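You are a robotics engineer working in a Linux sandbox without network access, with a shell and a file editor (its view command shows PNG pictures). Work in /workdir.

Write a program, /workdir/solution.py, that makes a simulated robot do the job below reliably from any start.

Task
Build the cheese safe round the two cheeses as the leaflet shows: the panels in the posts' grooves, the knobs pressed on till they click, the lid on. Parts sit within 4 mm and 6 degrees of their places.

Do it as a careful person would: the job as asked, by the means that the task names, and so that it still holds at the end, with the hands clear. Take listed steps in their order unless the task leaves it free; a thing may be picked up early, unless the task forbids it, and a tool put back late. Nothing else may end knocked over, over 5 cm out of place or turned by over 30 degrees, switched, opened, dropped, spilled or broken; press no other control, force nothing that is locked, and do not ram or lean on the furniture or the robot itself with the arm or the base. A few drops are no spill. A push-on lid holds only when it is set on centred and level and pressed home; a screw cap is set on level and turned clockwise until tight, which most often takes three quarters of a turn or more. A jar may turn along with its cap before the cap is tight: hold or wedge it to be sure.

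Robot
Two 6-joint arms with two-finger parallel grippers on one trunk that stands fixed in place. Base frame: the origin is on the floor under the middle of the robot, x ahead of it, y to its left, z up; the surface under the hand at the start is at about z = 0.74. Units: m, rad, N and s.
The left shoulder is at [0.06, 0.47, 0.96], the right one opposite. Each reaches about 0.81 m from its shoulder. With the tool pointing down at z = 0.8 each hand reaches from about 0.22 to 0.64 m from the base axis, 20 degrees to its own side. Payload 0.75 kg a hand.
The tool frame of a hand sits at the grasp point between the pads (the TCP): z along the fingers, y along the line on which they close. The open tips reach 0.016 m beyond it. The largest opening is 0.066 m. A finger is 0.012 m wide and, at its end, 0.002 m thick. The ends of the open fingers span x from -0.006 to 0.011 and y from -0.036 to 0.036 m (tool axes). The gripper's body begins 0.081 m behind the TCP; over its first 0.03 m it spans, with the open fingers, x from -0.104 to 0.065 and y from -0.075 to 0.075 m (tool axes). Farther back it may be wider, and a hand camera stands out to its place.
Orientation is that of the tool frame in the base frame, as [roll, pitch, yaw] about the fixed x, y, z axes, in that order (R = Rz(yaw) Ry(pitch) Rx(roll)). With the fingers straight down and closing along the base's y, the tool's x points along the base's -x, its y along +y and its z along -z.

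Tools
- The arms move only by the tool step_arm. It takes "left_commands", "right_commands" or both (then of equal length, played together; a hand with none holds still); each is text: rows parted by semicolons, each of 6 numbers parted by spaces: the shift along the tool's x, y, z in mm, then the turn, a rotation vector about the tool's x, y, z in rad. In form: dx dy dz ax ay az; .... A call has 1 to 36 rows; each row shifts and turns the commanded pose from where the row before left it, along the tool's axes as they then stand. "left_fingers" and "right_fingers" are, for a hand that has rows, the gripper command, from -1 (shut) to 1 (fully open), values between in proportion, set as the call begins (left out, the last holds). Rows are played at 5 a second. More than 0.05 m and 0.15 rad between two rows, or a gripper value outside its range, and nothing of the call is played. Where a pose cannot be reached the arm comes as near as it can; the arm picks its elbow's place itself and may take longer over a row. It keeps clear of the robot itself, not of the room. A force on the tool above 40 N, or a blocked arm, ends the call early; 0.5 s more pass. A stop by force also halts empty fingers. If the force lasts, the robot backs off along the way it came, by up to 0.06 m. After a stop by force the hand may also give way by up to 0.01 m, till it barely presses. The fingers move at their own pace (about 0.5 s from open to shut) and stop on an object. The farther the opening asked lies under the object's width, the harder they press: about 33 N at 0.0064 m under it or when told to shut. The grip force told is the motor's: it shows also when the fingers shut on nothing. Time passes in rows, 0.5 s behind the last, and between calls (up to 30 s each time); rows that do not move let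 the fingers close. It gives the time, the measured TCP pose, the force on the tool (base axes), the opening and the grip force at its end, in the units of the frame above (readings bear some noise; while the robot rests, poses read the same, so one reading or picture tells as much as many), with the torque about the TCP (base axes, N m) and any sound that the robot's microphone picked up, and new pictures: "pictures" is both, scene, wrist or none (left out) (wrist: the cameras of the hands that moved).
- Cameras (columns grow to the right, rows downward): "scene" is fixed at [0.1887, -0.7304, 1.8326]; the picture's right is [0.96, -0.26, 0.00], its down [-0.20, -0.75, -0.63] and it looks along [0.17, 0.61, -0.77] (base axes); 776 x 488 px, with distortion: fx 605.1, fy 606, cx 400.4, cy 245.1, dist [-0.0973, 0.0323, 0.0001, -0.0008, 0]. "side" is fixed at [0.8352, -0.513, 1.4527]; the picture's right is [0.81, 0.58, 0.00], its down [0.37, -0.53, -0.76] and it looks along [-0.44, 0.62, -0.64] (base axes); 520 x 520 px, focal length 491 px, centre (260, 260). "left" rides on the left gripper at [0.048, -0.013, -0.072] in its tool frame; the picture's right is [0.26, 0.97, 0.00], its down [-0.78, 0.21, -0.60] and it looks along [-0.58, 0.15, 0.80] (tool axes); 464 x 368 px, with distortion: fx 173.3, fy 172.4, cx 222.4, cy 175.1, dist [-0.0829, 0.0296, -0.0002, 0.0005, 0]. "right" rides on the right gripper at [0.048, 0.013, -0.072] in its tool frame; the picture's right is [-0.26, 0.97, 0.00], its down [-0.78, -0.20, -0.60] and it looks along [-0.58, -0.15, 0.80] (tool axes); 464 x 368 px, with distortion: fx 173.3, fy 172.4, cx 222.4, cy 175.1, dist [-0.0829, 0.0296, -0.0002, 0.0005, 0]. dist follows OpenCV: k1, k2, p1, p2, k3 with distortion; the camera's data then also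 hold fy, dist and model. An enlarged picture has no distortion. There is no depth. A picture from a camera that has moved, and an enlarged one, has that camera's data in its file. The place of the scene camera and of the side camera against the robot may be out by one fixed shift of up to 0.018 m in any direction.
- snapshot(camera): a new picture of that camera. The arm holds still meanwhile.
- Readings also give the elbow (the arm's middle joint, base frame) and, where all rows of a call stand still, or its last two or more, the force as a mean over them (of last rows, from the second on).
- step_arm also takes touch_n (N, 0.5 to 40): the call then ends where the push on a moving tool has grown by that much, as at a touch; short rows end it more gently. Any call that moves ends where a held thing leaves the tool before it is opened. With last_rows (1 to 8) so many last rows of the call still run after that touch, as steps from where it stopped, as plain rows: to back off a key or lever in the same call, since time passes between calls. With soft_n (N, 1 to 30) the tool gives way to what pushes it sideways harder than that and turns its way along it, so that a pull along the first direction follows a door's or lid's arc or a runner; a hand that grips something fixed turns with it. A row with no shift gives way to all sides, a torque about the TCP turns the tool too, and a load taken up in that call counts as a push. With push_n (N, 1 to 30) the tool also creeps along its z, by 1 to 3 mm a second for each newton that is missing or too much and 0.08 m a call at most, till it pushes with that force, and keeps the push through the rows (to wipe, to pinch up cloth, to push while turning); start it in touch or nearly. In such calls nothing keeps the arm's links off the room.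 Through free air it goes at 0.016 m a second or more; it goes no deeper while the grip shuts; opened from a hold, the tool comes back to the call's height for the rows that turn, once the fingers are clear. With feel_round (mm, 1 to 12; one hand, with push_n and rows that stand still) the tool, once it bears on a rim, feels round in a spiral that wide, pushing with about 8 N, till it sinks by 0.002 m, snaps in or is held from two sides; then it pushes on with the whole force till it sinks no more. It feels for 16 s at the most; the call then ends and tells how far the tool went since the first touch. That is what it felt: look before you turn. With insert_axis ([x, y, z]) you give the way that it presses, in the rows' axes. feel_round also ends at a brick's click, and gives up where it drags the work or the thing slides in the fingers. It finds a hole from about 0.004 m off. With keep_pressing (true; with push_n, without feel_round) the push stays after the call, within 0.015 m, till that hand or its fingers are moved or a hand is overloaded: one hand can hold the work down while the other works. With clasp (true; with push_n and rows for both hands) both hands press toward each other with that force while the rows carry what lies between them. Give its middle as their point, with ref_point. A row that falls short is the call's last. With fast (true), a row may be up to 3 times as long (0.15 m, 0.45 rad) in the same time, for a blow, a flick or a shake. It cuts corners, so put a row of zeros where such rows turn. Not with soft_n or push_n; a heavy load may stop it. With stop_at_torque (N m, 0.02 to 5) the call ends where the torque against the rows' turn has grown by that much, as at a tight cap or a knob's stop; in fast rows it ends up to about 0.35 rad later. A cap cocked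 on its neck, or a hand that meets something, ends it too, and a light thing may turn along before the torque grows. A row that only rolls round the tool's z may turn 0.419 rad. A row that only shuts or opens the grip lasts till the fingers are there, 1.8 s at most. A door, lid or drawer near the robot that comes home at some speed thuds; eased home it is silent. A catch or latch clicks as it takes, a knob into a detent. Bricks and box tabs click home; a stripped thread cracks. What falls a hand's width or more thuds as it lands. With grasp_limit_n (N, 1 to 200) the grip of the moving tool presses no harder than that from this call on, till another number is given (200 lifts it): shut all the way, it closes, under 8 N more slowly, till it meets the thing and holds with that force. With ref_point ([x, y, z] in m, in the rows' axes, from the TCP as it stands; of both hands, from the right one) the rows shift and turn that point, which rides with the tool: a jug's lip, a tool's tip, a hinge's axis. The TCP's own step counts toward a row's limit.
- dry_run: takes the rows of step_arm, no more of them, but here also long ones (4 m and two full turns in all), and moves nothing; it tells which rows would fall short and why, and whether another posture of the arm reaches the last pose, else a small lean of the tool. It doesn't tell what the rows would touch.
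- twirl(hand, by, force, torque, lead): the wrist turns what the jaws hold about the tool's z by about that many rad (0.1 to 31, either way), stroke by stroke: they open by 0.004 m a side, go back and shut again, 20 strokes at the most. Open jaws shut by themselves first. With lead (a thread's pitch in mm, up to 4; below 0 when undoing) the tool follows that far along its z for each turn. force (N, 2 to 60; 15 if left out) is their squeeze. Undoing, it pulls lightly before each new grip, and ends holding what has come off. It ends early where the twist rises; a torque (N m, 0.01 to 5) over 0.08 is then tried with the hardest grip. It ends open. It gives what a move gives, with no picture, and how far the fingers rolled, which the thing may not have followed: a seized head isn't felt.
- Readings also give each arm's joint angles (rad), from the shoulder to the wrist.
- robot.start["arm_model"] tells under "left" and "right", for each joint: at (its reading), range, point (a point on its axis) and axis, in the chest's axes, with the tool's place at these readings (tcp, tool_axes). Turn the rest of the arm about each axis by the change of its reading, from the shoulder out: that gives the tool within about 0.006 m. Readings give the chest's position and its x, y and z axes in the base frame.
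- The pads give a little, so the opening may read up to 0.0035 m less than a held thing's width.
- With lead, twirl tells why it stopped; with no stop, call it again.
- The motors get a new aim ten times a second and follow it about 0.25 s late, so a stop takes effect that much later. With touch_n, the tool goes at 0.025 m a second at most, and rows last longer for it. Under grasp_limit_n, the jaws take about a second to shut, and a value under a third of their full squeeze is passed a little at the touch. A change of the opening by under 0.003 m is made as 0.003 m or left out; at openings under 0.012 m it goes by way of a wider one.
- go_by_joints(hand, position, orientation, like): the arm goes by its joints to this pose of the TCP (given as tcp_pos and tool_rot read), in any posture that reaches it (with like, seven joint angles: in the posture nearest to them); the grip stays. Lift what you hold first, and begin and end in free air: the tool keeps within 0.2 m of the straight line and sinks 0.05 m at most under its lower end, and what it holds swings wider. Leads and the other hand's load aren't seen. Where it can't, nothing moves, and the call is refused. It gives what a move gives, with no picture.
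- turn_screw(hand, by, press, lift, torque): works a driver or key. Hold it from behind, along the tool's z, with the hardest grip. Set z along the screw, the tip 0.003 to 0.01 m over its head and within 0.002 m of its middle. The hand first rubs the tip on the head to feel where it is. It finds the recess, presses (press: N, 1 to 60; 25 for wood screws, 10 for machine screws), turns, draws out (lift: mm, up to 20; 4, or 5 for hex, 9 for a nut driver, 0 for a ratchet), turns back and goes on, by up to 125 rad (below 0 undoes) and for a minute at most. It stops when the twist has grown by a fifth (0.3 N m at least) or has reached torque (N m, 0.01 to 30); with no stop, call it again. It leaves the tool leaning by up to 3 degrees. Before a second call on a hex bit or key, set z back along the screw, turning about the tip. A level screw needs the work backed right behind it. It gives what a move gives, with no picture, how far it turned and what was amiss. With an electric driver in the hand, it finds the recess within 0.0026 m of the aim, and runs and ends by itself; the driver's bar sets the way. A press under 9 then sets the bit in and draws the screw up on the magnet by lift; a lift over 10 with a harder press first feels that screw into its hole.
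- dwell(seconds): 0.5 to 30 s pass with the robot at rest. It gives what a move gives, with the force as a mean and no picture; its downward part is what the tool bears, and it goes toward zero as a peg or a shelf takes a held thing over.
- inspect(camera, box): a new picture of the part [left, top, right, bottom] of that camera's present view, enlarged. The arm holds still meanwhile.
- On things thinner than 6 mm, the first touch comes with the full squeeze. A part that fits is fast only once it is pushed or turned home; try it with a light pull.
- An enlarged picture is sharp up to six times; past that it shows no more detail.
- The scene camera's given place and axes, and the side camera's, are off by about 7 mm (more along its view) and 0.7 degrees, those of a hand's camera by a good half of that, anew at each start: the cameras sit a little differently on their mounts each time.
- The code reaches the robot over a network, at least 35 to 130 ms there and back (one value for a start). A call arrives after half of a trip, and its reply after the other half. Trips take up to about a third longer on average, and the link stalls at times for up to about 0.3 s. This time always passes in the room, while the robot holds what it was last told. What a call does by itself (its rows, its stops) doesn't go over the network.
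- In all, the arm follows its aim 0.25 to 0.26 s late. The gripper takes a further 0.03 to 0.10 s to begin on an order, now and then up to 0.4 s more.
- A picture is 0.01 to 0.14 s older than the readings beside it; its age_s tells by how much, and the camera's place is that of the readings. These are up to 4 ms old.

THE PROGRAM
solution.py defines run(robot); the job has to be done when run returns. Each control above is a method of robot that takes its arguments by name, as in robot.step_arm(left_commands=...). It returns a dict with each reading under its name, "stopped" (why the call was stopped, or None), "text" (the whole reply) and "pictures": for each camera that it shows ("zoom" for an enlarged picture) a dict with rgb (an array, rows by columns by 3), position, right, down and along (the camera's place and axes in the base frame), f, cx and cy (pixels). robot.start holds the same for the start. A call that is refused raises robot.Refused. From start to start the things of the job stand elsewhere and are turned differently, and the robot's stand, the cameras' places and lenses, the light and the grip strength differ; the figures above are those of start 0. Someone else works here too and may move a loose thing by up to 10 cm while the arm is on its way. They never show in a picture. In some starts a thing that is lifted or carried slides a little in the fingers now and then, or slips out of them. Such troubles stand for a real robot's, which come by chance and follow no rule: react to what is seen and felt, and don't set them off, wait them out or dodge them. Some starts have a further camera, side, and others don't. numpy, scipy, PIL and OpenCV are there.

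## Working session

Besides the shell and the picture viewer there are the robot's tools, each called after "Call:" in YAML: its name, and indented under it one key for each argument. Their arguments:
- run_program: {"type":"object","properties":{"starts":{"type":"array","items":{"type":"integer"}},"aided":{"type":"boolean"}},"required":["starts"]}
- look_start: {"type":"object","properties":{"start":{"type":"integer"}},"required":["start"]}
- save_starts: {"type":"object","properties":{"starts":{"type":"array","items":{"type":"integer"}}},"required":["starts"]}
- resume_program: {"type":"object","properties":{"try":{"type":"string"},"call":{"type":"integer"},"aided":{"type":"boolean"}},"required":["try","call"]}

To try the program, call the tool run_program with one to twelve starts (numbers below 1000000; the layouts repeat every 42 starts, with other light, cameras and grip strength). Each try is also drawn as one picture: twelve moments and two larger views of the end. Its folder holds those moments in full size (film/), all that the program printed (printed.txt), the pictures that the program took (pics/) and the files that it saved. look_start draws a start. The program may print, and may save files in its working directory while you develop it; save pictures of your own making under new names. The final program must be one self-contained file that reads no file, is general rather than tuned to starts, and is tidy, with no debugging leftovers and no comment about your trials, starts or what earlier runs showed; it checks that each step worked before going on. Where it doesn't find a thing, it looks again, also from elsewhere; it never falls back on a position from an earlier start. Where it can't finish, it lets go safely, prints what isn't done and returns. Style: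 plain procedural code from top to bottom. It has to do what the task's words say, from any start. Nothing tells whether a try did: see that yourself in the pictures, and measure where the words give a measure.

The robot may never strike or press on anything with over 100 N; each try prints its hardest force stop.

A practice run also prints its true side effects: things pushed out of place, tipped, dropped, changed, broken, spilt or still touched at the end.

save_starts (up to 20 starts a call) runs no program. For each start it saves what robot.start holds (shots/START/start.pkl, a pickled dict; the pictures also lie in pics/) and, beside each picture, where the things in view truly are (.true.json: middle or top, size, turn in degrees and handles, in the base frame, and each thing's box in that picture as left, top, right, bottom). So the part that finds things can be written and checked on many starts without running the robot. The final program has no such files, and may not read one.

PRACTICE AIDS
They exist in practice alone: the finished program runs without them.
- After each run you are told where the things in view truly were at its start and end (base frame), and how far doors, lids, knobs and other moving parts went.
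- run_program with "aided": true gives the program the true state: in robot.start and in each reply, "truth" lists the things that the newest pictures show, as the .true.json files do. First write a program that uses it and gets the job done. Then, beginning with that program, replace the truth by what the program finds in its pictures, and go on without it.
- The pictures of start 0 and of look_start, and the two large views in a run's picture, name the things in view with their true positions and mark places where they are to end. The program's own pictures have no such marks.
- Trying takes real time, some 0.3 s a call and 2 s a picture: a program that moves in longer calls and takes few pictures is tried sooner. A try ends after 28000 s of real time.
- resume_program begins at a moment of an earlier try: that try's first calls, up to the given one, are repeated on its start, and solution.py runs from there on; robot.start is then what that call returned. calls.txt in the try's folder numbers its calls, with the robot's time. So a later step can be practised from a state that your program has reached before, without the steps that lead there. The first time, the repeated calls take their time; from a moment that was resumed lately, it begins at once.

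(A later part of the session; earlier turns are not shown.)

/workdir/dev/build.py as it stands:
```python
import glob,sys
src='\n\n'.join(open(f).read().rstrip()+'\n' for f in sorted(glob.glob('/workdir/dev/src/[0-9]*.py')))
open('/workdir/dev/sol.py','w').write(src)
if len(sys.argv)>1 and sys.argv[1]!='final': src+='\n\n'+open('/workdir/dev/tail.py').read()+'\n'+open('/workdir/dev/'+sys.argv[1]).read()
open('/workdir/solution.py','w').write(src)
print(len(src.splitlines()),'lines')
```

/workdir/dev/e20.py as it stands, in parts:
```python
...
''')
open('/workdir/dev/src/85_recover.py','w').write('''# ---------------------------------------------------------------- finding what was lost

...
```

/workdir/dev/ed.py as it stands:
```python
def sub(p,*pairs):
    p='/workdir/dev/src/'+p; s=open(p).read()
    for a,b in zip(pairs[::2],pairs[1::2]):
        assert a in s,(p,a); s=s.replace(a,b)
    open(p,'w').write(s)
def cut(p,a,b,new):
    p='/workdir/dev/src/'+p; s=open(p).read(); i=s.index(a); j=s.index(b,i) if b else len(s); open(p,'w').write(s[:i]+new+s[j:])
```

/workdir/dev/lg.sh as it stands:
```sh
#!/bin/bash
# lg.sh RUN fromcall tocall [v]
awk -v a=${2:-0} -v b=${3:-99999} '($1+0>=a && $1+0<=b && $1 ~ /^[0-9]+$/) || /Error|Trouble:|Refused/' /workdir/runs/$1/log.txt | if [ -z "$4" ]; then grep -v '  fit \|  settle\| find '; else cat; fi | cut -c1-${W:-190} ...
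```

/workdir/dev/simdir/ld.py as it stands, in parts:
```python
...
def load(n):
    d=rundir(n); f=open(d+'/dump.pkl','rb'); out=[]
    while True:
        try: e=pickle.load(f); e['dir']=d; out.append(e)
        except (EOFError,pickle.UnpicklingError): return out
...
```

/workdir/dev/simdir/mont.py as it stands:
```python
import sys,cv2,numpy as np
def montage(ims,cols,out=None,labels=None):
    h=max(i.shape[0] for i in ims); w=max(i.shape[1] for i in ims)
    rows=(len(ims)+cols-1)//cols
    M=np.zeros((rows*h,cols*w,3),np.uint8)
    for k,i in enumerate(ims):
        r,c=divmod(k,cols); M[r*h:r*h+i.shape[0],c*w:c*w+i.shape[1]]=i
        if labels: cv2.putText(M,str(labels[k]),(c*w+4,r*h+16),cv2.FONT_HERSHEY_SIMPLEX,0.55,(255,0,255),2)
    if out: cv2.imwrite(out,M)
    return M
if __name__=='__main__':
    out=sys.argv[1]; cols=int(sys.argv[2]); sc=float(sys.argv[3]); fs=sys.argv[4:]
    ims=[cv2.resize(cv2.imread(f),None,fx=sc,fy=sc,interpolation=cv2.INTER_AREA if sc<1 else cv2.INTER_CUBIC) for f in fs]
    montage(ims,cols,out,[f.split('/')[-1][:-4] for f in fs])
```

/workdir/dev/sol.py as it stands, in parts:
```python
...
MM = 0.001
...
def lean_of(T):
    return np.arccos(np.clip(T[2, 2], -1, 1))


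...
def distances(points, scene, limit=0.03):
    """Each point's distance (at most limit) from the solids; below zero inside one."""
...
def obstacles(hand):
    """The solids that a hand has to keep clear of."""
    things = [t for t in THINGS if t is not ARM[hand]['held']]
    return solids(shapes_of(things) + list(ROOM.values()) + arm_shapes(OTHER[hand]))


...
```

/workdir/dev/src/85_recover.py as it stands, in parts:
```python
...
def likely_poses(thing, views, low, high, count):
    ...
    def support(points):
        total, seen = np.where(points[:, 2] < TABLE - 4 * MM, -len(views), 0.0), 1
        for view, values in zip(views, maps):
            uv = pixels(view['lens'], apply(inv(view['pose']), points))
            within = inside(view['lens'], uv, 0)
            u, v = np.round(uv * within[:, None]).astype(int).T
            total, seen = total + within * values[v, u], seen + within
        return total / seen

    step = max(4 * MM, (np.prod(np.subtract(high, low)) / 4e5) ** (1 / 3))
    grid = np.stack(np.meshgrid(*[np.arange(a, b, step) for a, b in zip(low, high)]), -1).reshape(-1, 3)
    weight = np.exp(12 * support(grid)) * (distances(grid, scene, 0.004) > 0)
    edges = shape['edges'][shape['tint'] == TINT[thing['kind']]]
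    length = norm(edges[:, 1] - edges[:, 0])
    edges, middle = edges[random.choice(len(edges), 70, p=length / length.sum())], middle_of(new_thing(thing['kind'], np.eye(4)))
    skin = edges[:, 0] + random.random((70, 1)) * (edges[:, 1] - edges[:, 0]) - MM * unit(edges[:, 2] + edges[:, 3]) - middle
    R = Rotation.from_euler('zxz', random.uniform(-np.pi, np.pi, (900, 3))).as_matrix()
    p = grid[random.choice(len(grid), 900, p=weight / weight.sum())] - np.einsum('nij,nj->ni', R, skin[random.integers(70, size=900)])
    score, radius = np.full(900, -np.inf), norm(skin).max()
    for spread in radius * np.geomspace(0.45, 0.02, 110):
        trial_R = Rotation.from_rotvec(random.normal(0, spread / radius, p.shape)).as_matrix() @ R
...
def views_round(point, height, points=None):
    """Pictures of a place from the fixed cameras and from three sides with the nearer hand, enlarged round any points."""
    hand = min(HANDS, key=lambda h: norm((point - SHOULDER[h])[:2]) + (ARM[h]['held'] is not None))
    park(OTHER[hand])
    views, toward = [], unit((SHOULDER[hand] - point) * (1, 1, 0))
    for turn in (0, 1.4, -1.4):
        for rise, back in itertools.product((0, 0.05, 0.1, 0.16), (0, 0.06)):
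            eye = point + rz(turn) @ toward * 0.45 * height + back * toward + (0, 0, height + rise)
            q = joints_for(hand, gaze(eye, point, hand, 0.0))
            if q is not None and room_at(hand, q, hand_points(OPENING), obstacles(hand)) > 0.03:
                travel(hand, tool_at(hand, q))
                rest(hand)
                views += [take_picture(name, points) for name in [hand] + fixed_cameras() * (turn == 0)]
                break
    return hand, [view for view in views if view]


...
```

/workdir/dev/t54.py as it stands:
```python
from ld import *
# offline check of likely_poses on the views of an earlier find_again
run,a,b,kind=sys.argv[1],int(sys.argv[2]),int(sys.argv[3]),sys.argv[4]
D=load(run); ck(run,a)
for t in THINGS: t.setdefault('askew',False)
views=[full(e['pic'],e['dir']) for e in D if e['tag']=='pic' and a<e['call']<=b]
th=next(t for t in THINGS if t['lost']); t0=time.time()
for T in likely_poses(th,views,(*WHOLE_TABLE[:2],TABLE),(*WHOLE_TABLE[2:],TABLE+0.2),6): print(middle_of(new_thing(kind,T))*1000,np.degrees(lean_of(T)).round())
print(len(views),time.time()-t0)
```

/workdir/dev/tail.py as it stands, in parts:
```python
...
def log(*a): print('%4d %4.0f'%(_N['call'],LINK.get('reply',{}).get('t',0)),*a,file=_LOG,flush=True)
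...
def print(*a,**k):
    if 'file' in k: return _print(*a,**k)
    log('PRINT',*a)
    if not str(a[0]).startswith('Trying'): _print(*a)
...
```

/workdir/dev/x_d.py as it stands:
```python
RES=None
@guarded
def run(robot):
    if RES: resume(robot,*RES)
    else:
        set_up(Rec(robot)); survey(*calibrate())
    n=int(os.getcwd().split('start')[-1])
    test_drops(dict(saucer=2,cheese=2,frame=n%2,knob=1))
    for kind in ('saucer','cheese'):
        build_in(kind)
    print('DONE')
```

Call:
run_program:
  starts: [11,12,13,14,15,16,18,19]
  aided: true

```text
start 11: the program ran to its end; ended at 1136 s after 553 calls; force stops 0; side effects: none; picture: runs/019_start11/film.png
truly, at the start (base frame, m): cheese safe base middle [0.492, 0.036, 0.754], turned -81.0 degrees; grooved corner post middle [0.331, 0.415, 0.823], turned -88.0 degrees; grooved corner post middle [0.333, 0.359, 0.823], turned -178.0 degrees; grooved corner post middle [0.334, 0.303, 0.823], turned -178.0 degrees; grooved corner post middle [0.336, 0.247, 0.823], turned 2.0 degrees; gauze panel middle [0.33, -0.221, 0.802], turned -90.0 degrees; gauze panel middle [0.372, -0.221, 0.802], turned -90.0 degrees; gauze panel middle [0.414, -0.221, 0.802], turned -90.0 degrees; gauze panel middle [0.456, -0.222, 0.802], turned -90.0 degrees; small clay saucer middle [0.576, 0.478, 0.75], turned -11.0 degrees; small hard cheese middle [0.347, -0.45, 0.762], turned -174.0 degrees; small clay saucer middle [0.45, 0.472, 0.75], turned 167.0 degrees; small hard cheese middle [0.625, -0.345, 0.762], turned 71.0 degrees; top frame middle [0.526, 0.277, 0.746], turned -95.0 degrees; green safe lid middle [0.574, -0.174, 0.758], turned -88.0 degrees; red corner knob middle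 [0.336, 0.162, 0.751], turned -128.0 degrees
truly, at the end (base frame, m): cheese safe base middle [0.492, 0.036, 0.754], turned -81.0 degrees; grooved corner post middle [0.331, 0.415, 0.823], turned -88.0 degrees; grooved corner post middle [0.333, 0.359, 0.823], turned -178.0 degrees; grooved corner post middle [0.334, 0.303, 0.823], turned -178.0 degrees; grooved corner post middle [0.336, 0.247, 0.823], turned 2.0 degrees; gauze panel middle [0.33, -0.221, 0.802], turned -90.0 degrees; gauze panel middle [0.372, -0.221, 0.802], turned -90.0 degrees; gauze panel middle [0.414, -0.221, 0.802], turned -90.0 degrees; gauze panel middle [0.456, -0.222, 0.802], turned -90.0 degrees; small clay saucer middle [0.616, 0.249, 0.762], turned -4.0 degrees; small hard cheese middle [0.347, -0.45, 0.762], turned -174.0 degrees; small clay saucer middle [0.45, 0.472, 0.75], turned 167.0 degrees; small hard cheese middle [0.625, -0.345, 0.762], turned 71.0 degrees; top frame middle [0.526, 0.276, 0.746], turned -95.0 degrees; green safe lid middle [0.574, -0.174, 0.758], turned -88.0 degrees; red corner knob middle [0.336, 0.162, 0.751], turned -128.0 degrees
EXC Trouble('the saucer is not found')

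start 12: the program did not end by itself; ended at 522 s after 269 calls; force stops 0; side effects: none; picture: runs/019_start12/film.png
truly, at the start (base frame, m): cheese safe base middle [0.495, 0.095, 0.754], turned 87.0 degrees; grooved corner post middle [0.28, 0.438, 0.823], turned -88.0 degrees; grooved corner post middle [0.281, 0.382, 0.823], turned -178.0 degrees; grooved corner post middle [0.283, 0.326, 0.823], turned -178.0 degrees; grooved corner post middle [0.285, 0.27, 0.823], turned 2.0 degrees; gauze panel middle [0.285, -0.14, 0.802], turned -85.0 degrees; gauze panel middle [0.327, -0.137, 0.802], turned -85.0 degrees; gauze panel middle [0.369, -0.133, 0.802], turned -85.0 degrees; gauze panel middle [0.41, -0.13, 0.802], turned -85.0 degrees; small clay saucer middle [0.316, 0.559, 0.75], turned 106.0 degrees; small hard cheese middle [0.508, -0.247, 0.762], turned -68.0 degrees; small clay saucer middle [0.543, 0.526, 0.75], turned 24.0 degrees; small hard cheese middle [0.404, -0.281, 0.762], turned 97.0 degrees; top frame middle [0.502, 0.326, 0.746], turned -175.0 degrees; green safe lid middle [0.539, -0.12, 0.758], turned -87.0 degrees; red corner knob middle [0.35, 0.176, 0.751], turned 34.0 degrees
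truly, at the end (base frame, m): cheese safe base middle [0.495, 0.095, 0.754], turned 87.0 degrees; grooved corner post middle [0.28, 0.438, 0.823], turned -88.0 degrees; grooved corner post middle [0.281, 0.382, 0.823], turned -178.0 degrees; grooved corner post middle [0.283, 0.326, 0.823], turned -178.0 degrees; grooved corner post middle [0.285, 0.27, 0.823], turned 2.0 degrees; gauze panel middle [0.285, -0.14, 0.802], turned -85.0 degrees; gauze panel middle [0.327, -0.137, 0.802], turned -85.0 degrees; gauze panel middle [0.369, -0.133, 0.802], turned -85.0 degrees; gauze panel middle [0.41, -0.13, 0.802], turned -85.0 degrees; small clay saucer middle [0.316, 0.559, 0.75], turned 106.0 degrees; small hard cheese middle [0.508, -0.247, 0.762], turned -68.0 degrees; small clay saucer middle [0.589, 0.4, 0.762], turned 18.0 degrees; small hard cheese middle [0.404, -0.281, 0.762], turned 97.0 degrees; top frame middle [0.502, 0.326, 0.746], turned -175.0 degrees; green safe lid middle [0.539, -0.12, 0.758], turned -87.0 degrees; red corner knob middle [0.35, 0.176, 0.751], turned 34.0 degrees

start 13: the program did not end by itself; ended at 738 s after 373 calls; force stops 0; side effects: none; picture: runs/019_start13/film.png
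truly, at the start (base frame, m): cheese safe base middle [0.487, 0.106, 0.754], turned -90.0 degrees; grooved corner post middle [0.368, 0.444, 0.823], turned -95.0 degrees; grooved corner post middle [0.363, 0.388, 0.823], turned 175.0 degrees; grooved corner post middle [0.358, 0.332, 0.823], turned 175.0 degrees; grooved corner post middle [0.353, 0.276, 0.823], turned -5.0 degrees; gauze panel middle [0.329, -0.119, 0.802], turned -91.0 degrees; gauze panel middle [0.371, -0.12, 0.802], turned -91.0 degrees; gauze panel middle [0.413, -0.121, 0.802], turned -91.0 degrees; gauze panel middle [0.455, -0.121, 0.802], turned -91.0 degrees; small clay saucer middle [0.444, 0.622, 0.75], turned 122.0 degrees; small hard cheese middle [0.51, -0.298, 0.762], turned -170.0 degrees; small clay saucer middle [0.65, 0.547, 0.75], turned 91.0 degrees; small hard cheese middle [0.426, -0.393, 0.762], turned 124.0 degrees; top frame middle [0.537, 0.338, 0.746], turned -91.0 degrees; green safe lid middle [0.586, -0.146, 0.758], turned -87.0 degrees; red corner knob middle [0.353, 0.134, 0.751], turned 127.0 degrees
truly, at the end (base frame, m): cheese safe base middle [0.487, 0.106, 0.754], turned -90.0 degrees; grooved corner post middle [0.368, 0.444, 0.823], turned -95.0 degrees; grooved corner post middle [0.363, 0.388, 0.823], turned 175.0 degrees; grooved corner post middle [0.358, 0.332, 0.823], turned 175.0 degrees; grooved corner post middle [0.353, 0.276, 0.823], turned -5.0 degrees; gauze panel middle [0.329, -0.119, 0.802], turned -91.0 degrees; gauze panel middle [0.371, -0.12, 0.802], turned -91.0 degrees; gauze panel middle [0.413, -0.121, 0.802], turned -91.0 degrees; gauze panel middle [0.455, -0.121, 0.802], turned -91.0 degrees; small clay saucer middle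 [0.456, 0.612, 0.75], turned 120.0 degrees; small hard cheese middle [0.51, -0.298, 0.762], turned -170.0 degrees; small clay saucer middle [0.65, 0.547, 0.75], turned 91.0 degrees; small hard cheese middle [0.426, -0.393, 0.762], turned 124.0 degrees; top frame middle [0.537, 0.338, 0.746], turned -91.0 degrees; green safe lid middle [0.586, -0.146, 0.758], turned -87.0 degrees; red corner knob middle [0.353, 0.134, 0.751], turned 127.0 degrees

start 14: the program did not end by itself; ended at 743 s after 362 calls; force stops 0; side effects: none; picture: runs/019_start14/film.png
truly, at the start (base frame, m): cheese safe base middle [0.498, 0.003, 0.754], turned -91.0 degrees; grooved corner post middle [0.334, 0.363, 0.823], turned -92.0 degrees; grooved corner post middle [0.332, 0.307, 0.823], turned 178.0 degrees; grooved corner post middle [0.33, 0.251, 0.823], turned 178.0 degrees; grooved corner post middle [0.328, 0.196, 0.823], turned -2.0 degrees; gauze panel middle [0.324, -0.222, 0.802], turned -94.0 degrees; gauze panel middle [0.366, -0.225, 0.802], turned -94.0 degrees; gauze panel middle [0.408, -0.228, 0.802], turned -94.0 degrees; gauze panel middle [0.45, -0.231, 0.802], turned -94.0 degrees; small clay saucer middle [0.424, 0.543, 0.75], turned 3.0 degrees; small hard cheese middle [0.604, -0.446, 0.762], turned -116.0 degrees; small clay saucer middle [0.537, 0.461, 0.75], turned 119.0 degrees; small hard cheese middle [0.405, -0.406, 0.762], turned 40.0 degrees; top frame middle [0.545, 0.246, 0.746], turned 5.0 degrees; green safe lid middle [0.587, -0.252, 0.758], turned -112.0 degrees; red corner knob middle [0.35, 0.049, 0.751], turned 99.0 degrees
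truly, at the end (base frame, m): cheese safe base middle [0.498, 0.003, 0.754], turned -91.0 degrees; grooved corner post middle [0.334, 0.363, 0.823], turned -92.0 degrees; grooved corner post middle [0.332, 0.307, 0.823], turned 178.0 degrees; grooved corner post middle [0.33, 0.251, 0.823], turned 178.0 degrees; grooved corner post middle [0.328, 0.196, 0.823], turned -2.0 degrees; gauze panel middle [0.324, -0.222, 0.802], turned -94.0 degrees; gauze panel middle [0.366, -0.225, 0.802], turned -94.0 degrees; gauze panel middle [0.408, -0.228, 0.802], turned -94.0 degrees; gauze panel middle [0.45, -0.231, 0.802], turned -94.0 degrees; small clay saucer middle [0.424, 0.543, 0.75], turned 3.0 degrees; small hard cheese middle [0.604, -0.446, 0.762], turned -116.0 degrees; small clay saucer middle [0.581, 0.26, 0.75], turned 112.0 degrees; small hard cheese middle [0.405, -0.406, 0.762], turned 40.0 degrees; top frame middle [0.545, 0.246, 0.746], turned 5.0 degrees; green safe lid middle [0.587, -0.252, 0.758], turned -112.0 degrees; red corner knob middle [0.35, 0.049, 0.751], turned 99.0 degrees

start 15: the program ran to its end; ended at 1048 s after 511 calls; force stops 0; side effects: none; picture: runs/019_start15/film.png
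truly, at the start (base frame, m): cheese safe base middle [0.489, 0.056, 0.754], turned -91.0 degrees; grooved corner post middle [0.367, 0.377, 0.823], turned -88.0 degrees; grooved corner post middle [0.369, 0.321, 0.823], turned -178.0 degrees; grooved corner post middle [0.371, 0.265, 0.823], turned -178.0 degrees; grooved corner post middle [0.373, 0.21, 0.823], turned 2.0 degrees; gauze panel middle [0.309, -0.177, 0.802], turned -87.0 degrees; gauze panel middle [0.35, -0.175, 0.802], turned -87.0 degrees; gauze panel middle [0.392, -0.173, 0.802], turned -87.0 degrees; gauze panel middle [0.434, -0.171, 0.802], turned -87.0 degrees; small clay saucer middle [0.368, 0.532, 0.75], turned -162.0 degrees; small hard cheese middle [0.412, -0.402, 0.762], turned 87.0 degrees; small clay saucer middle [0.624, 0.487, 0.75], turned 127.0 degrees; small hard cheese middle [0.532, -0.298, 0.762], turned 30.0 degrees; top frame middle [0.525, 0.286, 0.746], turned -89.0 degrees; green safe lid middle [0.688, -0.255, 0.758], turned -5.0 degrees; red corner knob middle [0.623, -0.011, 0.751], turned 159.0 degrees
truly, at the end (base frame, m): cheese safe base middle [0.489, 0.056, 0.754], turned -91.0 degrees; grooved corner post middle [0.367, 0.377, 0.823], turned -88.0 degrees; grooved corner post middle [0.369, 0.321, 0.823], turned -178.0 degrees; grooved corner post middle [0.371, 0.265, 0.823], turned -178.0 degrees; grooved corner post middle [0.373, 0.21, 0.823], turned 2.0 degrees; gauze panel middle [0.309, -0.177, 0.802], turned -87.0 degrees; gauze panel middle [0.35, -0.175, 0.802], turned -87.0 degrees; gauze panel middle [0.392, -0.173, 0.802], turned -87.0 degrees; gauze panel middle [0.434, -0.171, 0.802], turned -87.0 degrees; small clay saucer middle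 [0.368, 0.532, 0.75], turned -162.0 degrees; small hard cheese middle [0.412, -0.402, 0.762], turned 87.0 degrees; small clay saucer middle [0.526, 0.031, 0.765], turned 134.0 degrees; small hard cheese middle [0.532, -0.298, 0.762], turned 30.0 degrees; top frame middle [0.525, 0.286, 0.746], turned -89.0 degrees; green safe lid middle [0.688, -0.255, 0.758], turned -5.0 degrees; red corner knob middle [0.623, -0.011, 0.751], turned 159.0 degrees
EXC Trouble('the saucer is not found')

start 16: the program ran to its end; ended at 1142 s after 559 calls; force stops 0; side effects: none; picture: runs/019_start16/film.png
truly, at the start (base frame, m): cheese safe base middle [0.497, 0.151, 0.754], turned -91.0 degrees; grooved corner post middle [0.315, 0.464, 0.823], turned -83.0 degrees; grooved corner post middle [0.322, 0.408, 0.823], turned -173.0 degrees; grooved corner post middle [0.329, 0.352, 0.823], turned -173.0 degrees; grooved corner post middle [0.336, 0.297, 0.823], turned 7.0 degrees; gauze panel middle [0.333, -0.08, 0.802], turned -83.0 degrees; gauze panel middle [0.375, -0.075, 0.802], turned -83.0 degrees; gauze panel middle [0.416, -0.069, 0.802], turned -83.0 degrees; gauze panel middle [0.458, -0.064, 0.802], turned -83.0 degrees; small clay saucer middle [0.389, 0.62, 0.75], turned -89.0 degrees; small hard cheese middle [0.333, -0.234, 0.762], turned 177.0 degrees; small clay saucer middle [0.66, 0.562, 0.75], turned -154.0 degrees; small hard cheese middle [0.349, -0.317, 0.762], turned 170.0 degrees; top frame middle [0.533, 0.385, 0.746], turned -89.0 degrees; green safe lid middle [0.584, -0.201, 0.758], turned 89.0 degrees; red corner knob middle [0.311, 0.219, 0.751], turned 80.0 degrees
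truly, at the end (base frame, m): cheese safe base middle [0.497, 0.151, 0.754], turned -91.0 degrees; grooved corner post middle [0.315, 0.464, 0.823], turned -83.0 degrees; grooved corner post middle [0.322, 0.408, 0.823], turned -173.0 degrees; grooved corner post middle [0.329, 0.352, 0.823], turned -173.0 degrees; grooved corner post middle [0.336, 0.297, 0.823], turned 7.0 degrees; gauze panel middle [0.333, -0.08, 0.802], turned -83.0 degrees; gauze panel middle [0.375, -0.075, 0.802], turned -83.0 degrees; gauze panel middle [0.416, -0.069, 0.802], turned -83.0 degrees; gauze panel middle [0.458, -0.064, 0.802], turned -83.0 degrees; small clay saucer middle [0.453, 0.571, 0.75], turned -93.0 degrees; small hard cheese middle [0.333, -0.234, 0.762], turned 177.0 degrees; small clay saucer middle [0.66, 0.562, 0.75], turned -154.0 degrees; small hard cheese middle [0.349, -0.317, 0.762], turned 170.0 degrees; top frame middle [0.533, 0.385, 0.746], turned -89.0 degrees; green safe lid middle [0.584, -0.201, 0.758], turned 89.0 degrees; red corner knob middle [0.311, 0.219, 0.751], turned 80.0 degrees
EXC Trouble('the saucer is not found')

start 18: the program ran to its end; ended at 1195 s after 558 calls; force stops 0; side effects: none; picture: runs/019_start18/film.png
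truly, at the start (base frame, m): cheese safe base middle [0.537, 0.053, 0.754], turned -88.0 degrees; grooved corner post middle [0.327, 0.385, 0.823], turned -93.0 degrees; grooved corner post middle [0.325, 0.33, 0.823], turned 177.0 degrees; grooved corner post middle [0.322, 0.274, 0.823], turned 177.0 degrees; grooved corner post middle [0.32, 0.218, 0.823], turned -3.0 degrees; gauze panel middle [0.311, -0.195, 0.802], turned -92.0 degrees; gauze panel middle [0.353, -0.197, 0.802], turned -92.0 degrees; gauze panel middle [0.395, -0.198, 0.802], turned -92.0 degrees; gauze panel middle [0.437, -0.199, 0.802], turned -92.0 degrees; small clay saucer middle [0.322, 0.529, 0.75], turned -121.0 degrees; small hard cheese middle [0.405, -0.362, 0.762], turned 137.0 degrees; small clay saucer middle [0.572, 0.484, 0.75], turned -4.0 degrees; small hard cheese middle [0.541, -0.29, 0.762], turned -77.0 degrees; top frame middle [0.514, 0.291, 0.746], turned 172.0 degrees; green safe lid middle [0.555, -0.151, 0.758], turned -91.0 degrees; red corner knob middle [0.349, 0.075, 0.751], turned 88.0 degrees
truly, at the end (base frame, m): cheese safe base middle [0.537, 0.053, 0.754], turned -88.0 degrees; grooved corner post middle [0.327, 0.385, 0.823], turned -93.0 degrees; grooved corner post middle [0.325, 0.33, 0.823], turned 177.0 degrees; grooved corner post middle [0.322, 0.274, 0.823], turned 177.0 degrees; grooved corner post middle [0.32, 0.218, 0.823], turned -3.0 degrees; gauze panel middle [0.311, -0.195, 0.802], turned -92.0 degrees; gauze panel middle [0.353, -0.197, 0.802], turned -92.0 degrees; gauze panel middle [0.395, -0.198, 0.802], turned -92.0 degrees; gauze panel middle [0.437, -0.199, 0.802], turned -92.0 degrees; small clay saucer middle [0.322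, 0.529, 0.75], turned -121.0 degrees; small hard cheese middle [0.405, -0.362, 0.762], turned 137.0 degrees; small clay saucer middle [0.647, 0.347, 0.757], turned -27.0 degrees; small hard cheese middle [0.541, -0.29, 0.762], turned -77.0 degrees; top frame middle [0.513, 0.29, 0.746], turned 172.0 degrees; green safe lid middle [0.555, -0.151, 0.758], turned -91.0 degrees; red corner knob middle [0.349, 0.075, 0.751], turned 88.0 degrees
EXC Trouble('the saucer is not found')

start 19: the program ran to its end; ended at 1187 s after 557 calls; force stops 0; side effects: none; picture: runs/019_start19/film.png
truly, at the start (base frame, m): cheese safe base middle [0.554, 0.001, 0.754], turned -87.0 degrees; grooved corner post middle [0.416, 0.324, 0.823], turned -105.0 degrees; grooved corner post middle [0.401, 0.269, 0.823], turned 165.0 degrees; grooved corner post middle [0.387, 0.215, 0.823], turned 165.0 degrees; grooved corner post middle [0.373, 0.161, 0.823], turned -15.0 degrees; gauze panel middle [0.378, -0.246, 0.802], turned -75.0 degrees; gauze panel middle [0.419, -0.235, 0.802], turned -75.0 degrees; gauze panel middle [0.459, -0.224, 0.802], turned -75.0 degrees; gauze panel middle [0.5, -0.213, 0.802], turned -75.0 degrees; small clay saucer middle [0.403, 0.435, 0.75], turned 54.0 degrees; small hard cheese middle [0.593, -0.431, 0.762], turned 139.0 degrees; small clay saucer middle [0.635, 0.424, 0.75], turned -9.0 degrees; small hard cheese middle [0.476, -0.472, 0.762], turned 59.0 degrees; top frame middle [0.574, 0.241, 0.746], turned -6.0 degrees; green safe lid middle [0.668, -0.267, 0.758], turned 78.0 degrees; red corner knob middle [0.359, 0.022, 0.751], turned -136.0 degrees
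truly, at the end (base frame, m): cheese safe base middle [0.554, 0.001, 0.754], turned -87.0 degrees; grooved corner post middle [0.416, 0.324, 0.823], turned -105.0 degrees; grooved corner post middle [0.401, 0.269, 0.823], turned 165.0 degrees; grooved corner post middle [0.387, 0.215, 0.823], turned 165.0 degrees; grooved corner post middle [0.373, 0.161, 0.823], turned -15.0 degrees; gauze panel middle [0.378, -0.246, 0.802], turned -75.0 degrees; gauze panel middle [0.419, -0.235, 0.802], turned -75.0 degrees; gauze panel middle [0.459, -0.224, 0.802], turned -75.0 degrees; gauze panel middle [0.5, -0.213, 0.802], turned -75.0 degrees; small clay saucer middle [0.403, 0.435, 0.75], turned 54.0 degrees; small hard cheese middle [0.593, -0.431, 0.762], turned 139.0 degrees; small clay saucer middle [0.596, -0.008, 0.765], turned 6.0 degrees; small hard cheese middle [0.476, -0.472, 0.762], turned 59.0 degrees; top frame middle [0.574, 0.241, 0.746], turned -6.0 degrees; green safe lid middle [0.668, -0.267, 0.758], turned 78.0 degrees; red corner knob middle [0.359, 0.022, 0.751], turned -136.0 degrees
EXC Trouble('the saucer is not found')
```

```bash
cd /workdir; dmesg 2>/dev/null | tail -3; tail -3 runs/019_start12/printed.txt; W=150 bash dev/lg.sh 019_start16 125 260 | head -30; cd dev; python - <<'E'
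from ld import *
D=load('019_start16'); k=[i for i,e in enumerate(D) if e['tag']=='make_out'][0]
F=[e for e in D[k:] if e['tag']=='fit'][:22]
for e in F:
    r=e['res']; T=r['motion']@e['items'][0][1]; print([p['id'] for p in e['pics']],'m%.2f s%.2f c%.2f n%d'%(r['match'],r['share'],r['colour'],r['count']),T[:3,3]*1000,np.degrees(lean_of(T)).round())
E
```

```text
 138 263 lower 0.0 [ 1.4 1.2 0.4 1.1 8.2 -5.3] F [-1.7 -0.3 4.2]
 143 268 closed 2.4 27.3
 148 271 grip moved 1.4 w 2.4
 148 271 set_into left
 148 271 ===== set cpu 28 wall 227
 149 274 TESTDROP saucer [453.4 575.7 813.2]
 152 278 PRINT Trying again: the left arm was stopped: test drop.
 152 278 ===== recover cpu 29 wall 232
 153 279 PRINT Trying again: the saucer has slipped out of the hand.
 153 279 ===== recover cpu 29 wall 233
 157 279 find_again saucer
 157 279 make_out False [593.8 603.9 881.6] ([453.0, 571.0, 750.0], 0)
 157 279 make_out False [535.2 519.2 850.1] ([453.0, 571.0, 750.0], 0)
 157 279 make_out False [476.4 555.9 749.8] ([453.0, 571.0, 750.0], 0)
 175 318 make_out False [462.3 572.1 750.6] ([453.0, 571.0, 750.0], 0)
 193 357 make_out False [462.2 571.4 753.1] ([453.0, 571.0, 750.0], 0)
 211 400 make_out False [461.6 571.3 750.9] ([453.0, 571.0, 750.0], 0)
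 211 400 PRINT Trying again: the saucer is not found.
 211 400 ===== recover cpu 41 wall 326
 215 400 find_again saucer
 215 400 make_out False [593.8 603.9 881.6] ([453.0, 571.0, 750.0], 0)
 215 400 make_out False [535.2 519.2 850.1] ([453.0, 571.0, 750.0], 0)
 215 400 make_out False [476.4 555.9 749.8] ([453.0, 571.0, 750.0], 0)
 233 441 make_out False [461.7 571.8 750.8] ([453.0, 571.0, 750.0], 0)
 251 480 make_out False [463.5 575.4 756.4] ([453.0, 571.0, 750.0], 0)
<run_path>.Trouble: the saucer is not found
[] m0.00 s0.00 c0.00 n0 [643.32 586.54 829.54] 35.0
[] m0.00 s0.00 c0.00 n0 [552.37 621.91 916.47] 57.0
[] m0.00 s0.00 c0.00 n0 [519.35 609.9  874.97] 105.0
[] m0.00 s0.00 c0.00 n0 [520.24 584.54 924.38] 156.0
[] m0.00 s0.00 c0.00 n0 [670.65 654.5  941.1 ] 46.0
[] m0.00 s0.00 c0.00 n0 [592.48 546.35 873.47] 137.0
[] m0.00 s0.00 c0.00 n0 [554.54 640.5  941.95] 141.0
[] m0.00 s0.00 c0.00 n0 [557.17 634.58 837.79] 48.0
[] m0.00 s0.00 c0.00 n0 [629.98 703.63 867.38] 74.0
[] m0.00 s0.00 c0.00 n0 [588.99 635.95 889.96] 134.0
[] m0.00 s0.00 c0.00 n0 [647.31 597.01 845.5 ] 145.0
[] m0.00 s0.00 c0.00 n0 [546.5  606.61 927.05] 123.0
[] m0.00 s0.00 c0.00 n0 [512.43 592.36 869.98] 75.0
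[] m0.00 s0.00 c0.00 n0 [512.32 585.05 906.57] 24.0
[] m0.00 s0.00 c0.00 n0 [656.64 653.76 954.65] 134.0
[] m0.00 s0.00 c0.00 n0 [587.65 558.74 859.2 ] 43.0
[] m0.00 s0.00 c0.00 n0 [553.26 652.81 926.87] 39.0
[] m0.00 s0.00 c0.00 n0 [547.68 645.51 850.85] 132.0
[] m0.00 s0.00 c0.00 n0 [644.76 692.07 872.7 ] 106.0
[] m0.00 s0.00 c0.00 n0 [602.54 632.36 876.4 ] 46.0
[] m0.00 s0.00 c0.00 n0 [584.66 501.91 798.07] 35.0
[] m0.00 s0.00 c0.00 n0 [493.71 537.28 885.  ] 57.0
```

```bash
cd /workdir/dev && python - <<'E'
from ed import *
sub('85_recover.py',"obstacles(hand)) > 0.03:","obstacles(hand)) > 0.025:",
"""    step = max(4 * MM, (np.prod(np.subtract(high, low)) / 4e5) ** (1 / 3))
""","""    step = max(4 * MM, (np.prod(np.subtract(high, low)) / 2e5) ** (1 / 3))
""","""    weight = np.exp(12 * support(grid)) * (distances(grid, scene, 0.004) > 0)
""","""    grid = grid[np.argsort(-support(grid))[:3000]]
    weight = np.exp(12 * support(grid) - 20 * (distances(grid, scene) < 0))
""")
E
python build.py x_d.py; /usr/bin/time -v python t54.py 018_start1 234 256 saucer 2>&1 | grep -v "^\s" ; python - <<'E'
import resource,sys
sys.path.insert(0,'/workdir/dev'); sys.argv=['','018_start1','234','256','saucer']
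exec(open('/workdir/dev/t54.py').read()); print(resource.getrusage(resource.RUSAGE_SELF).ru_maxrss/1000,'MB')
E
```

```text
2372 lines
bash: line 419: /usr/bin/time: No such file or directory
[556.52 496.99 758.17] 24.0
[555.75 496.39 758.98] 32.0
[555.01 498.84 762.96] 62.0
[560.69 495.76 765.25] 148.0
[554.7  497.03 761.16] 39.0
[556.59 496.73 757.57] 24.0
13 2.6654629707336426
289.432 MB
```

Call:
run_program:
  starts: [11,15]
  aided: true

```text
start 11: the program ran to its end; ended at 534 s after 388 calls; force stops 0; side effects: none; picture: runs/020_start11/film.png
truly, at the start (base frame, m): cheese safe base middle [0.492, 0.036, 0.754], turned -81.0 degrees; grooved corner post middle [0.331, 0.415, 0.823], turned -88.0 degrees; grooved corner post middle [0.333, 0.359, 0.823], turned -178.0 degrees; grooved corner post middle [0.334, 0.303, 0.823], turned -178.0 degrees; grooved corner post middle [0.336, 0.247, 0.823], turned 2.0 degrees; gauze panel middle [0.33, -0.221, 0.802], turned -90.0 degrees; gauze panel middle [0.372, -0.221, 0.802], turned -90.0 degrees; gauze panel middle [0.414, -0.221, 0.802], turned -90.0 degrees; gauze panel middle [0.456, -0.222, 0.802], turned -90.0 degrees; small clay saucer middle [0.576, 0.478, 0.75], turned -11.0 degrees; small hard cheese middle [0.347, -0.45, 0.762], turned -174.0 degrees; small clay saucer middle [0.45, 0.472, 0.75], turned 167.0 degrees; small hard cheese middle [0.625, -0.345, 0.762], turned 71.0 degrees; top frame middle [0.526, 0.277, 0.746], turned -95.0 degrees; green safe lid middle [0.574, -0.174, 0.758], turned -88.0 degrees; red corner knob middle [0.336, 0.162, 0.751], turned -128.0 degrees
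truly, at the end (base frame, m): cheese safe base middle [0.492, 0.036, 0.754], turned -81.0 degrees; grooved corner post middle [0.331, 0.415, 0.823], turned -88.0 degrees; grooved corner post middle [0.333, 0.359, 0.823], turned -178.0 degrees; grooved corner post middle [0.334, 0.303, 0.823], turned -178.0 degrees; grooved corner post middle [0.336, 0.247, 0.823], turned 2.0 degrees; gauze panel middle [0.33, -0.221, 0.802], turned -90.0 degrees; gauze panel middle [0.372, -0.221, 0.802], turned -90.0 degrees; gauze panel middle [0.414, -0.221, 0.802], turned -90.0 degrees; gauze panel middle [0.456, -0.222, 0.802], turned -90.0 degrees; small clay saucer middle [0.528, 0.009, 0.76], turned -81.0 degrees; small hard cheese middle [0.347, -0.45, 0.762], turned -174.0 degrees; small clay saucer middle [0.456, 0.062, 0.76], turned 119.0 degrees; small hard cheese middle [0.625, -0.345, 0.762], turned 71.0 degrees; top frame middle [0.485, 0.459, 0.746], turned -89.0 degrees; green safe lid middle [0.574, -0.174, 0.758], turned -88.0 degrees; red corner knob middle [0.336, 0.162, 0.751], turned -128.0 degrees
EXC Trouble('the fallen frame cannot be taken')

start 15: the program ran to its end; ended at 584 s after 404 calls; force stops 0; side effects: none; picture: runs/020_start15/film.png
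truly, at the start (base frame, m): cheese safe base middle [0.489, 0.056, 0.754], turned -91.0 degrees; grooved corner post middle [0.367, 0.377, 0.823], turned -88.0 degrees; grooved corner post middle [0.369, 0.321, 0.823], turned -178.0 degrees; grooved corner post middle [0.371, 0.265, 0.823], turned -178.0 degrees; grooved corner post middle [0.373, 0.21, 0.823], turned 2.0 degrees; gauze panel middle [0.309, -0.177, 0.802], turned -87.0 degrees; gauze panel middle [0.35, -0.175, 0.802], turned -87.0 degrees; gauze panel middle [0.392, -0.173, 0.802], turned -87.0 degrees; gauze panel middle [0.434, -0.171, 0.802], turned -87.0 degrees; small clay saucer middle [0.368, 0.532, 0.75], turned -162.0 degrees; small hard cheese middle [0.412, -0.402, 0.762], turned 87.0 degrees; small clay saucer middle [0.624, 0.487, 0.75], turned 127.0 degrees; small hard cheese middle [0.532, -0.298, 0.762], turned 30.0 degrees; top frame middle [0.525, 0.286, 0.746], turned -89.0 degrees; green safe lid middle [0.688, -0.255, 0.758], turned -5.0 degrees; red corner knob middle [0.623, -0.011, 0.751], turned 159.0 degrees
truly, at the end (base frame, m): cheese safe base middle [0.489, 0.056, 0.754], turned -91.0 degrees; grooved corner post middle [0.367, 0.377, 0.823], turned -88.0 degrees; grooved corner post middle [0.369, 0.321, 0.823], turned -178.0 degrees; grooved corner post middle [0.371, 0.265, 0.823], turned -178.0 degrees; grooved corner post middle [0.373, 0.21, 0.823], turned 2.0 degrees; gauze panel middle [0.309, -0.177, 0.802], turned -87.0 degrees; gauze panel middle [0.35, -0.175, 0.802], turned -87.0 degrees; gauze panel middle [0.392, -0.173, 0.802], turned -87.0 degrees; gauze panel middle [0.434, -0.171, 0.802], turned -87.0 degrees; small clay saucer middle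 [0.459, 0.088, 0.76], turned -102.0 degrees; small hard cheese middle [0.412, -0.402, 0.762], turned 87.0 degrees; small clay saucer middle [0.519, 0.025, 0.76], turned 129.0 degrees; small hard cheese middle [0.532, -0.298, 0.762], turned 30.0 degrees; top frame middle [0.505, 0.388, 0.746], turned -84.0 degrees; green safe lid middle [0.688, -0.255, 0.758], turned -5.0 degrees; red corner knob middle [0.623, -0.011, 0.751], turned 159.0 degrees
EXC Trouble('the fallen frame cannot be taken')
```

```bash
cd /workdir; cat > dev/ov.sh <<'E'
#!/bin/bash
# ov.sh RUN... : overview of troubles
for r in "$@"; do for d in /workdir/runs/$r; do echo "== ${d##*/}"; grep -h "PRINT\|STOCK\|FOUND\|TESTDROP\|make_out\| ! " $d/log.txt | grep -v "heard: snap$\|test drop\|has slipped out\|PRINT.*was stopped" | sed 's/Trying again: //; s/; the commanded.*//; s/  */ /g' | awk '{k=$0; sub(/^ *[0-9]+ +[0-9]+/,"",k); if (k==l) next; l=k; print}' | cut -c1-${W:-150} | head -${N:-25}; done; done
E
bash dev/ov.sh '020_*'
```

```text
== 020_start11
 145 275 TESTDROP saucer [617.6 297.9 911.4]
 146 275 ! step_arm None | heard: thud
 166 292 make_out True [611.8 292.5 767.5] ([619.0, 316.0, 762.0], 0)
 166 292 FOUND saucer [616.8 295.5 763.2] lean 6 askew True on None TRUE ([619.0, 316.0, 762.0], 0)
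 234 358 TESTDROP saucer [479.5 420.6 808.1]
 264 395 make_out True [475.6 415.1 759.6] ([473.0, 431.0, 750.0], 0)
 264 395 FOUND saucer [474.1 414.8 751.6] lean 0 askew False on None TRUE ([473.0, 431.0, 750.0], 0)
 334 488 TESTDROP frame [492.6 433.5 773. ]
 364 526 make_out True [486.8 440.2 749.6] ([485.0, 459.0, 746.0], 0)
 364 526 FOUND frame [487. 442. 746.7] lean 180 askew True on None TRUE ([485.0, 459.0, 746.0], 0)
 364 526 PRINT the fallen frame cannot be taken.
 388 526 PRINT EXC Trouble('the fallen frame cannot be taken')
== 020_start15
 143 268 TESTDROP saucer [632.6 487.8 835.6]
 173 306 make_out True [632.8 487.5 749.3] ([633.0, 496.0, 750.0], 0)
 173 306 FOUND saucer [632.9 487.3 751. ] lean 1 askew False on None TRUE ([633.0, 496.0, 750.0], 0)
 249 388 TESTDROP saucer [504.3 244. 865.8]
 250 388 ! step_arm None | heard: thud
 279 428 make_out True [503.2 238.9 756.4] ([508.0, 246.0, 756.0], 12)
 279 428 FOUND saucer [504.9 238.9 756.5] lean 12 askew True on None TRUE ([508.0, 246.0, 756.0], 12)
 350 537 TESTDROP frame [505.3 380.6 943.5]
 351 537 ! step_arm None | heard: thud
 380 576 make_out True [504.4 382.7 748.7] ([505.0, 388.0, 746.0], 0)
 380 576 FOUND frame [503.6 381.2 746. ] lean 180 askew True on None TRUE ([505.0, 388.0, 746.0], 0)
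 380 576 PRINT the fallen frame cannot be taken.
 404 576 PRINT EXC Trouble('the fallen frame cannot be taken')
```

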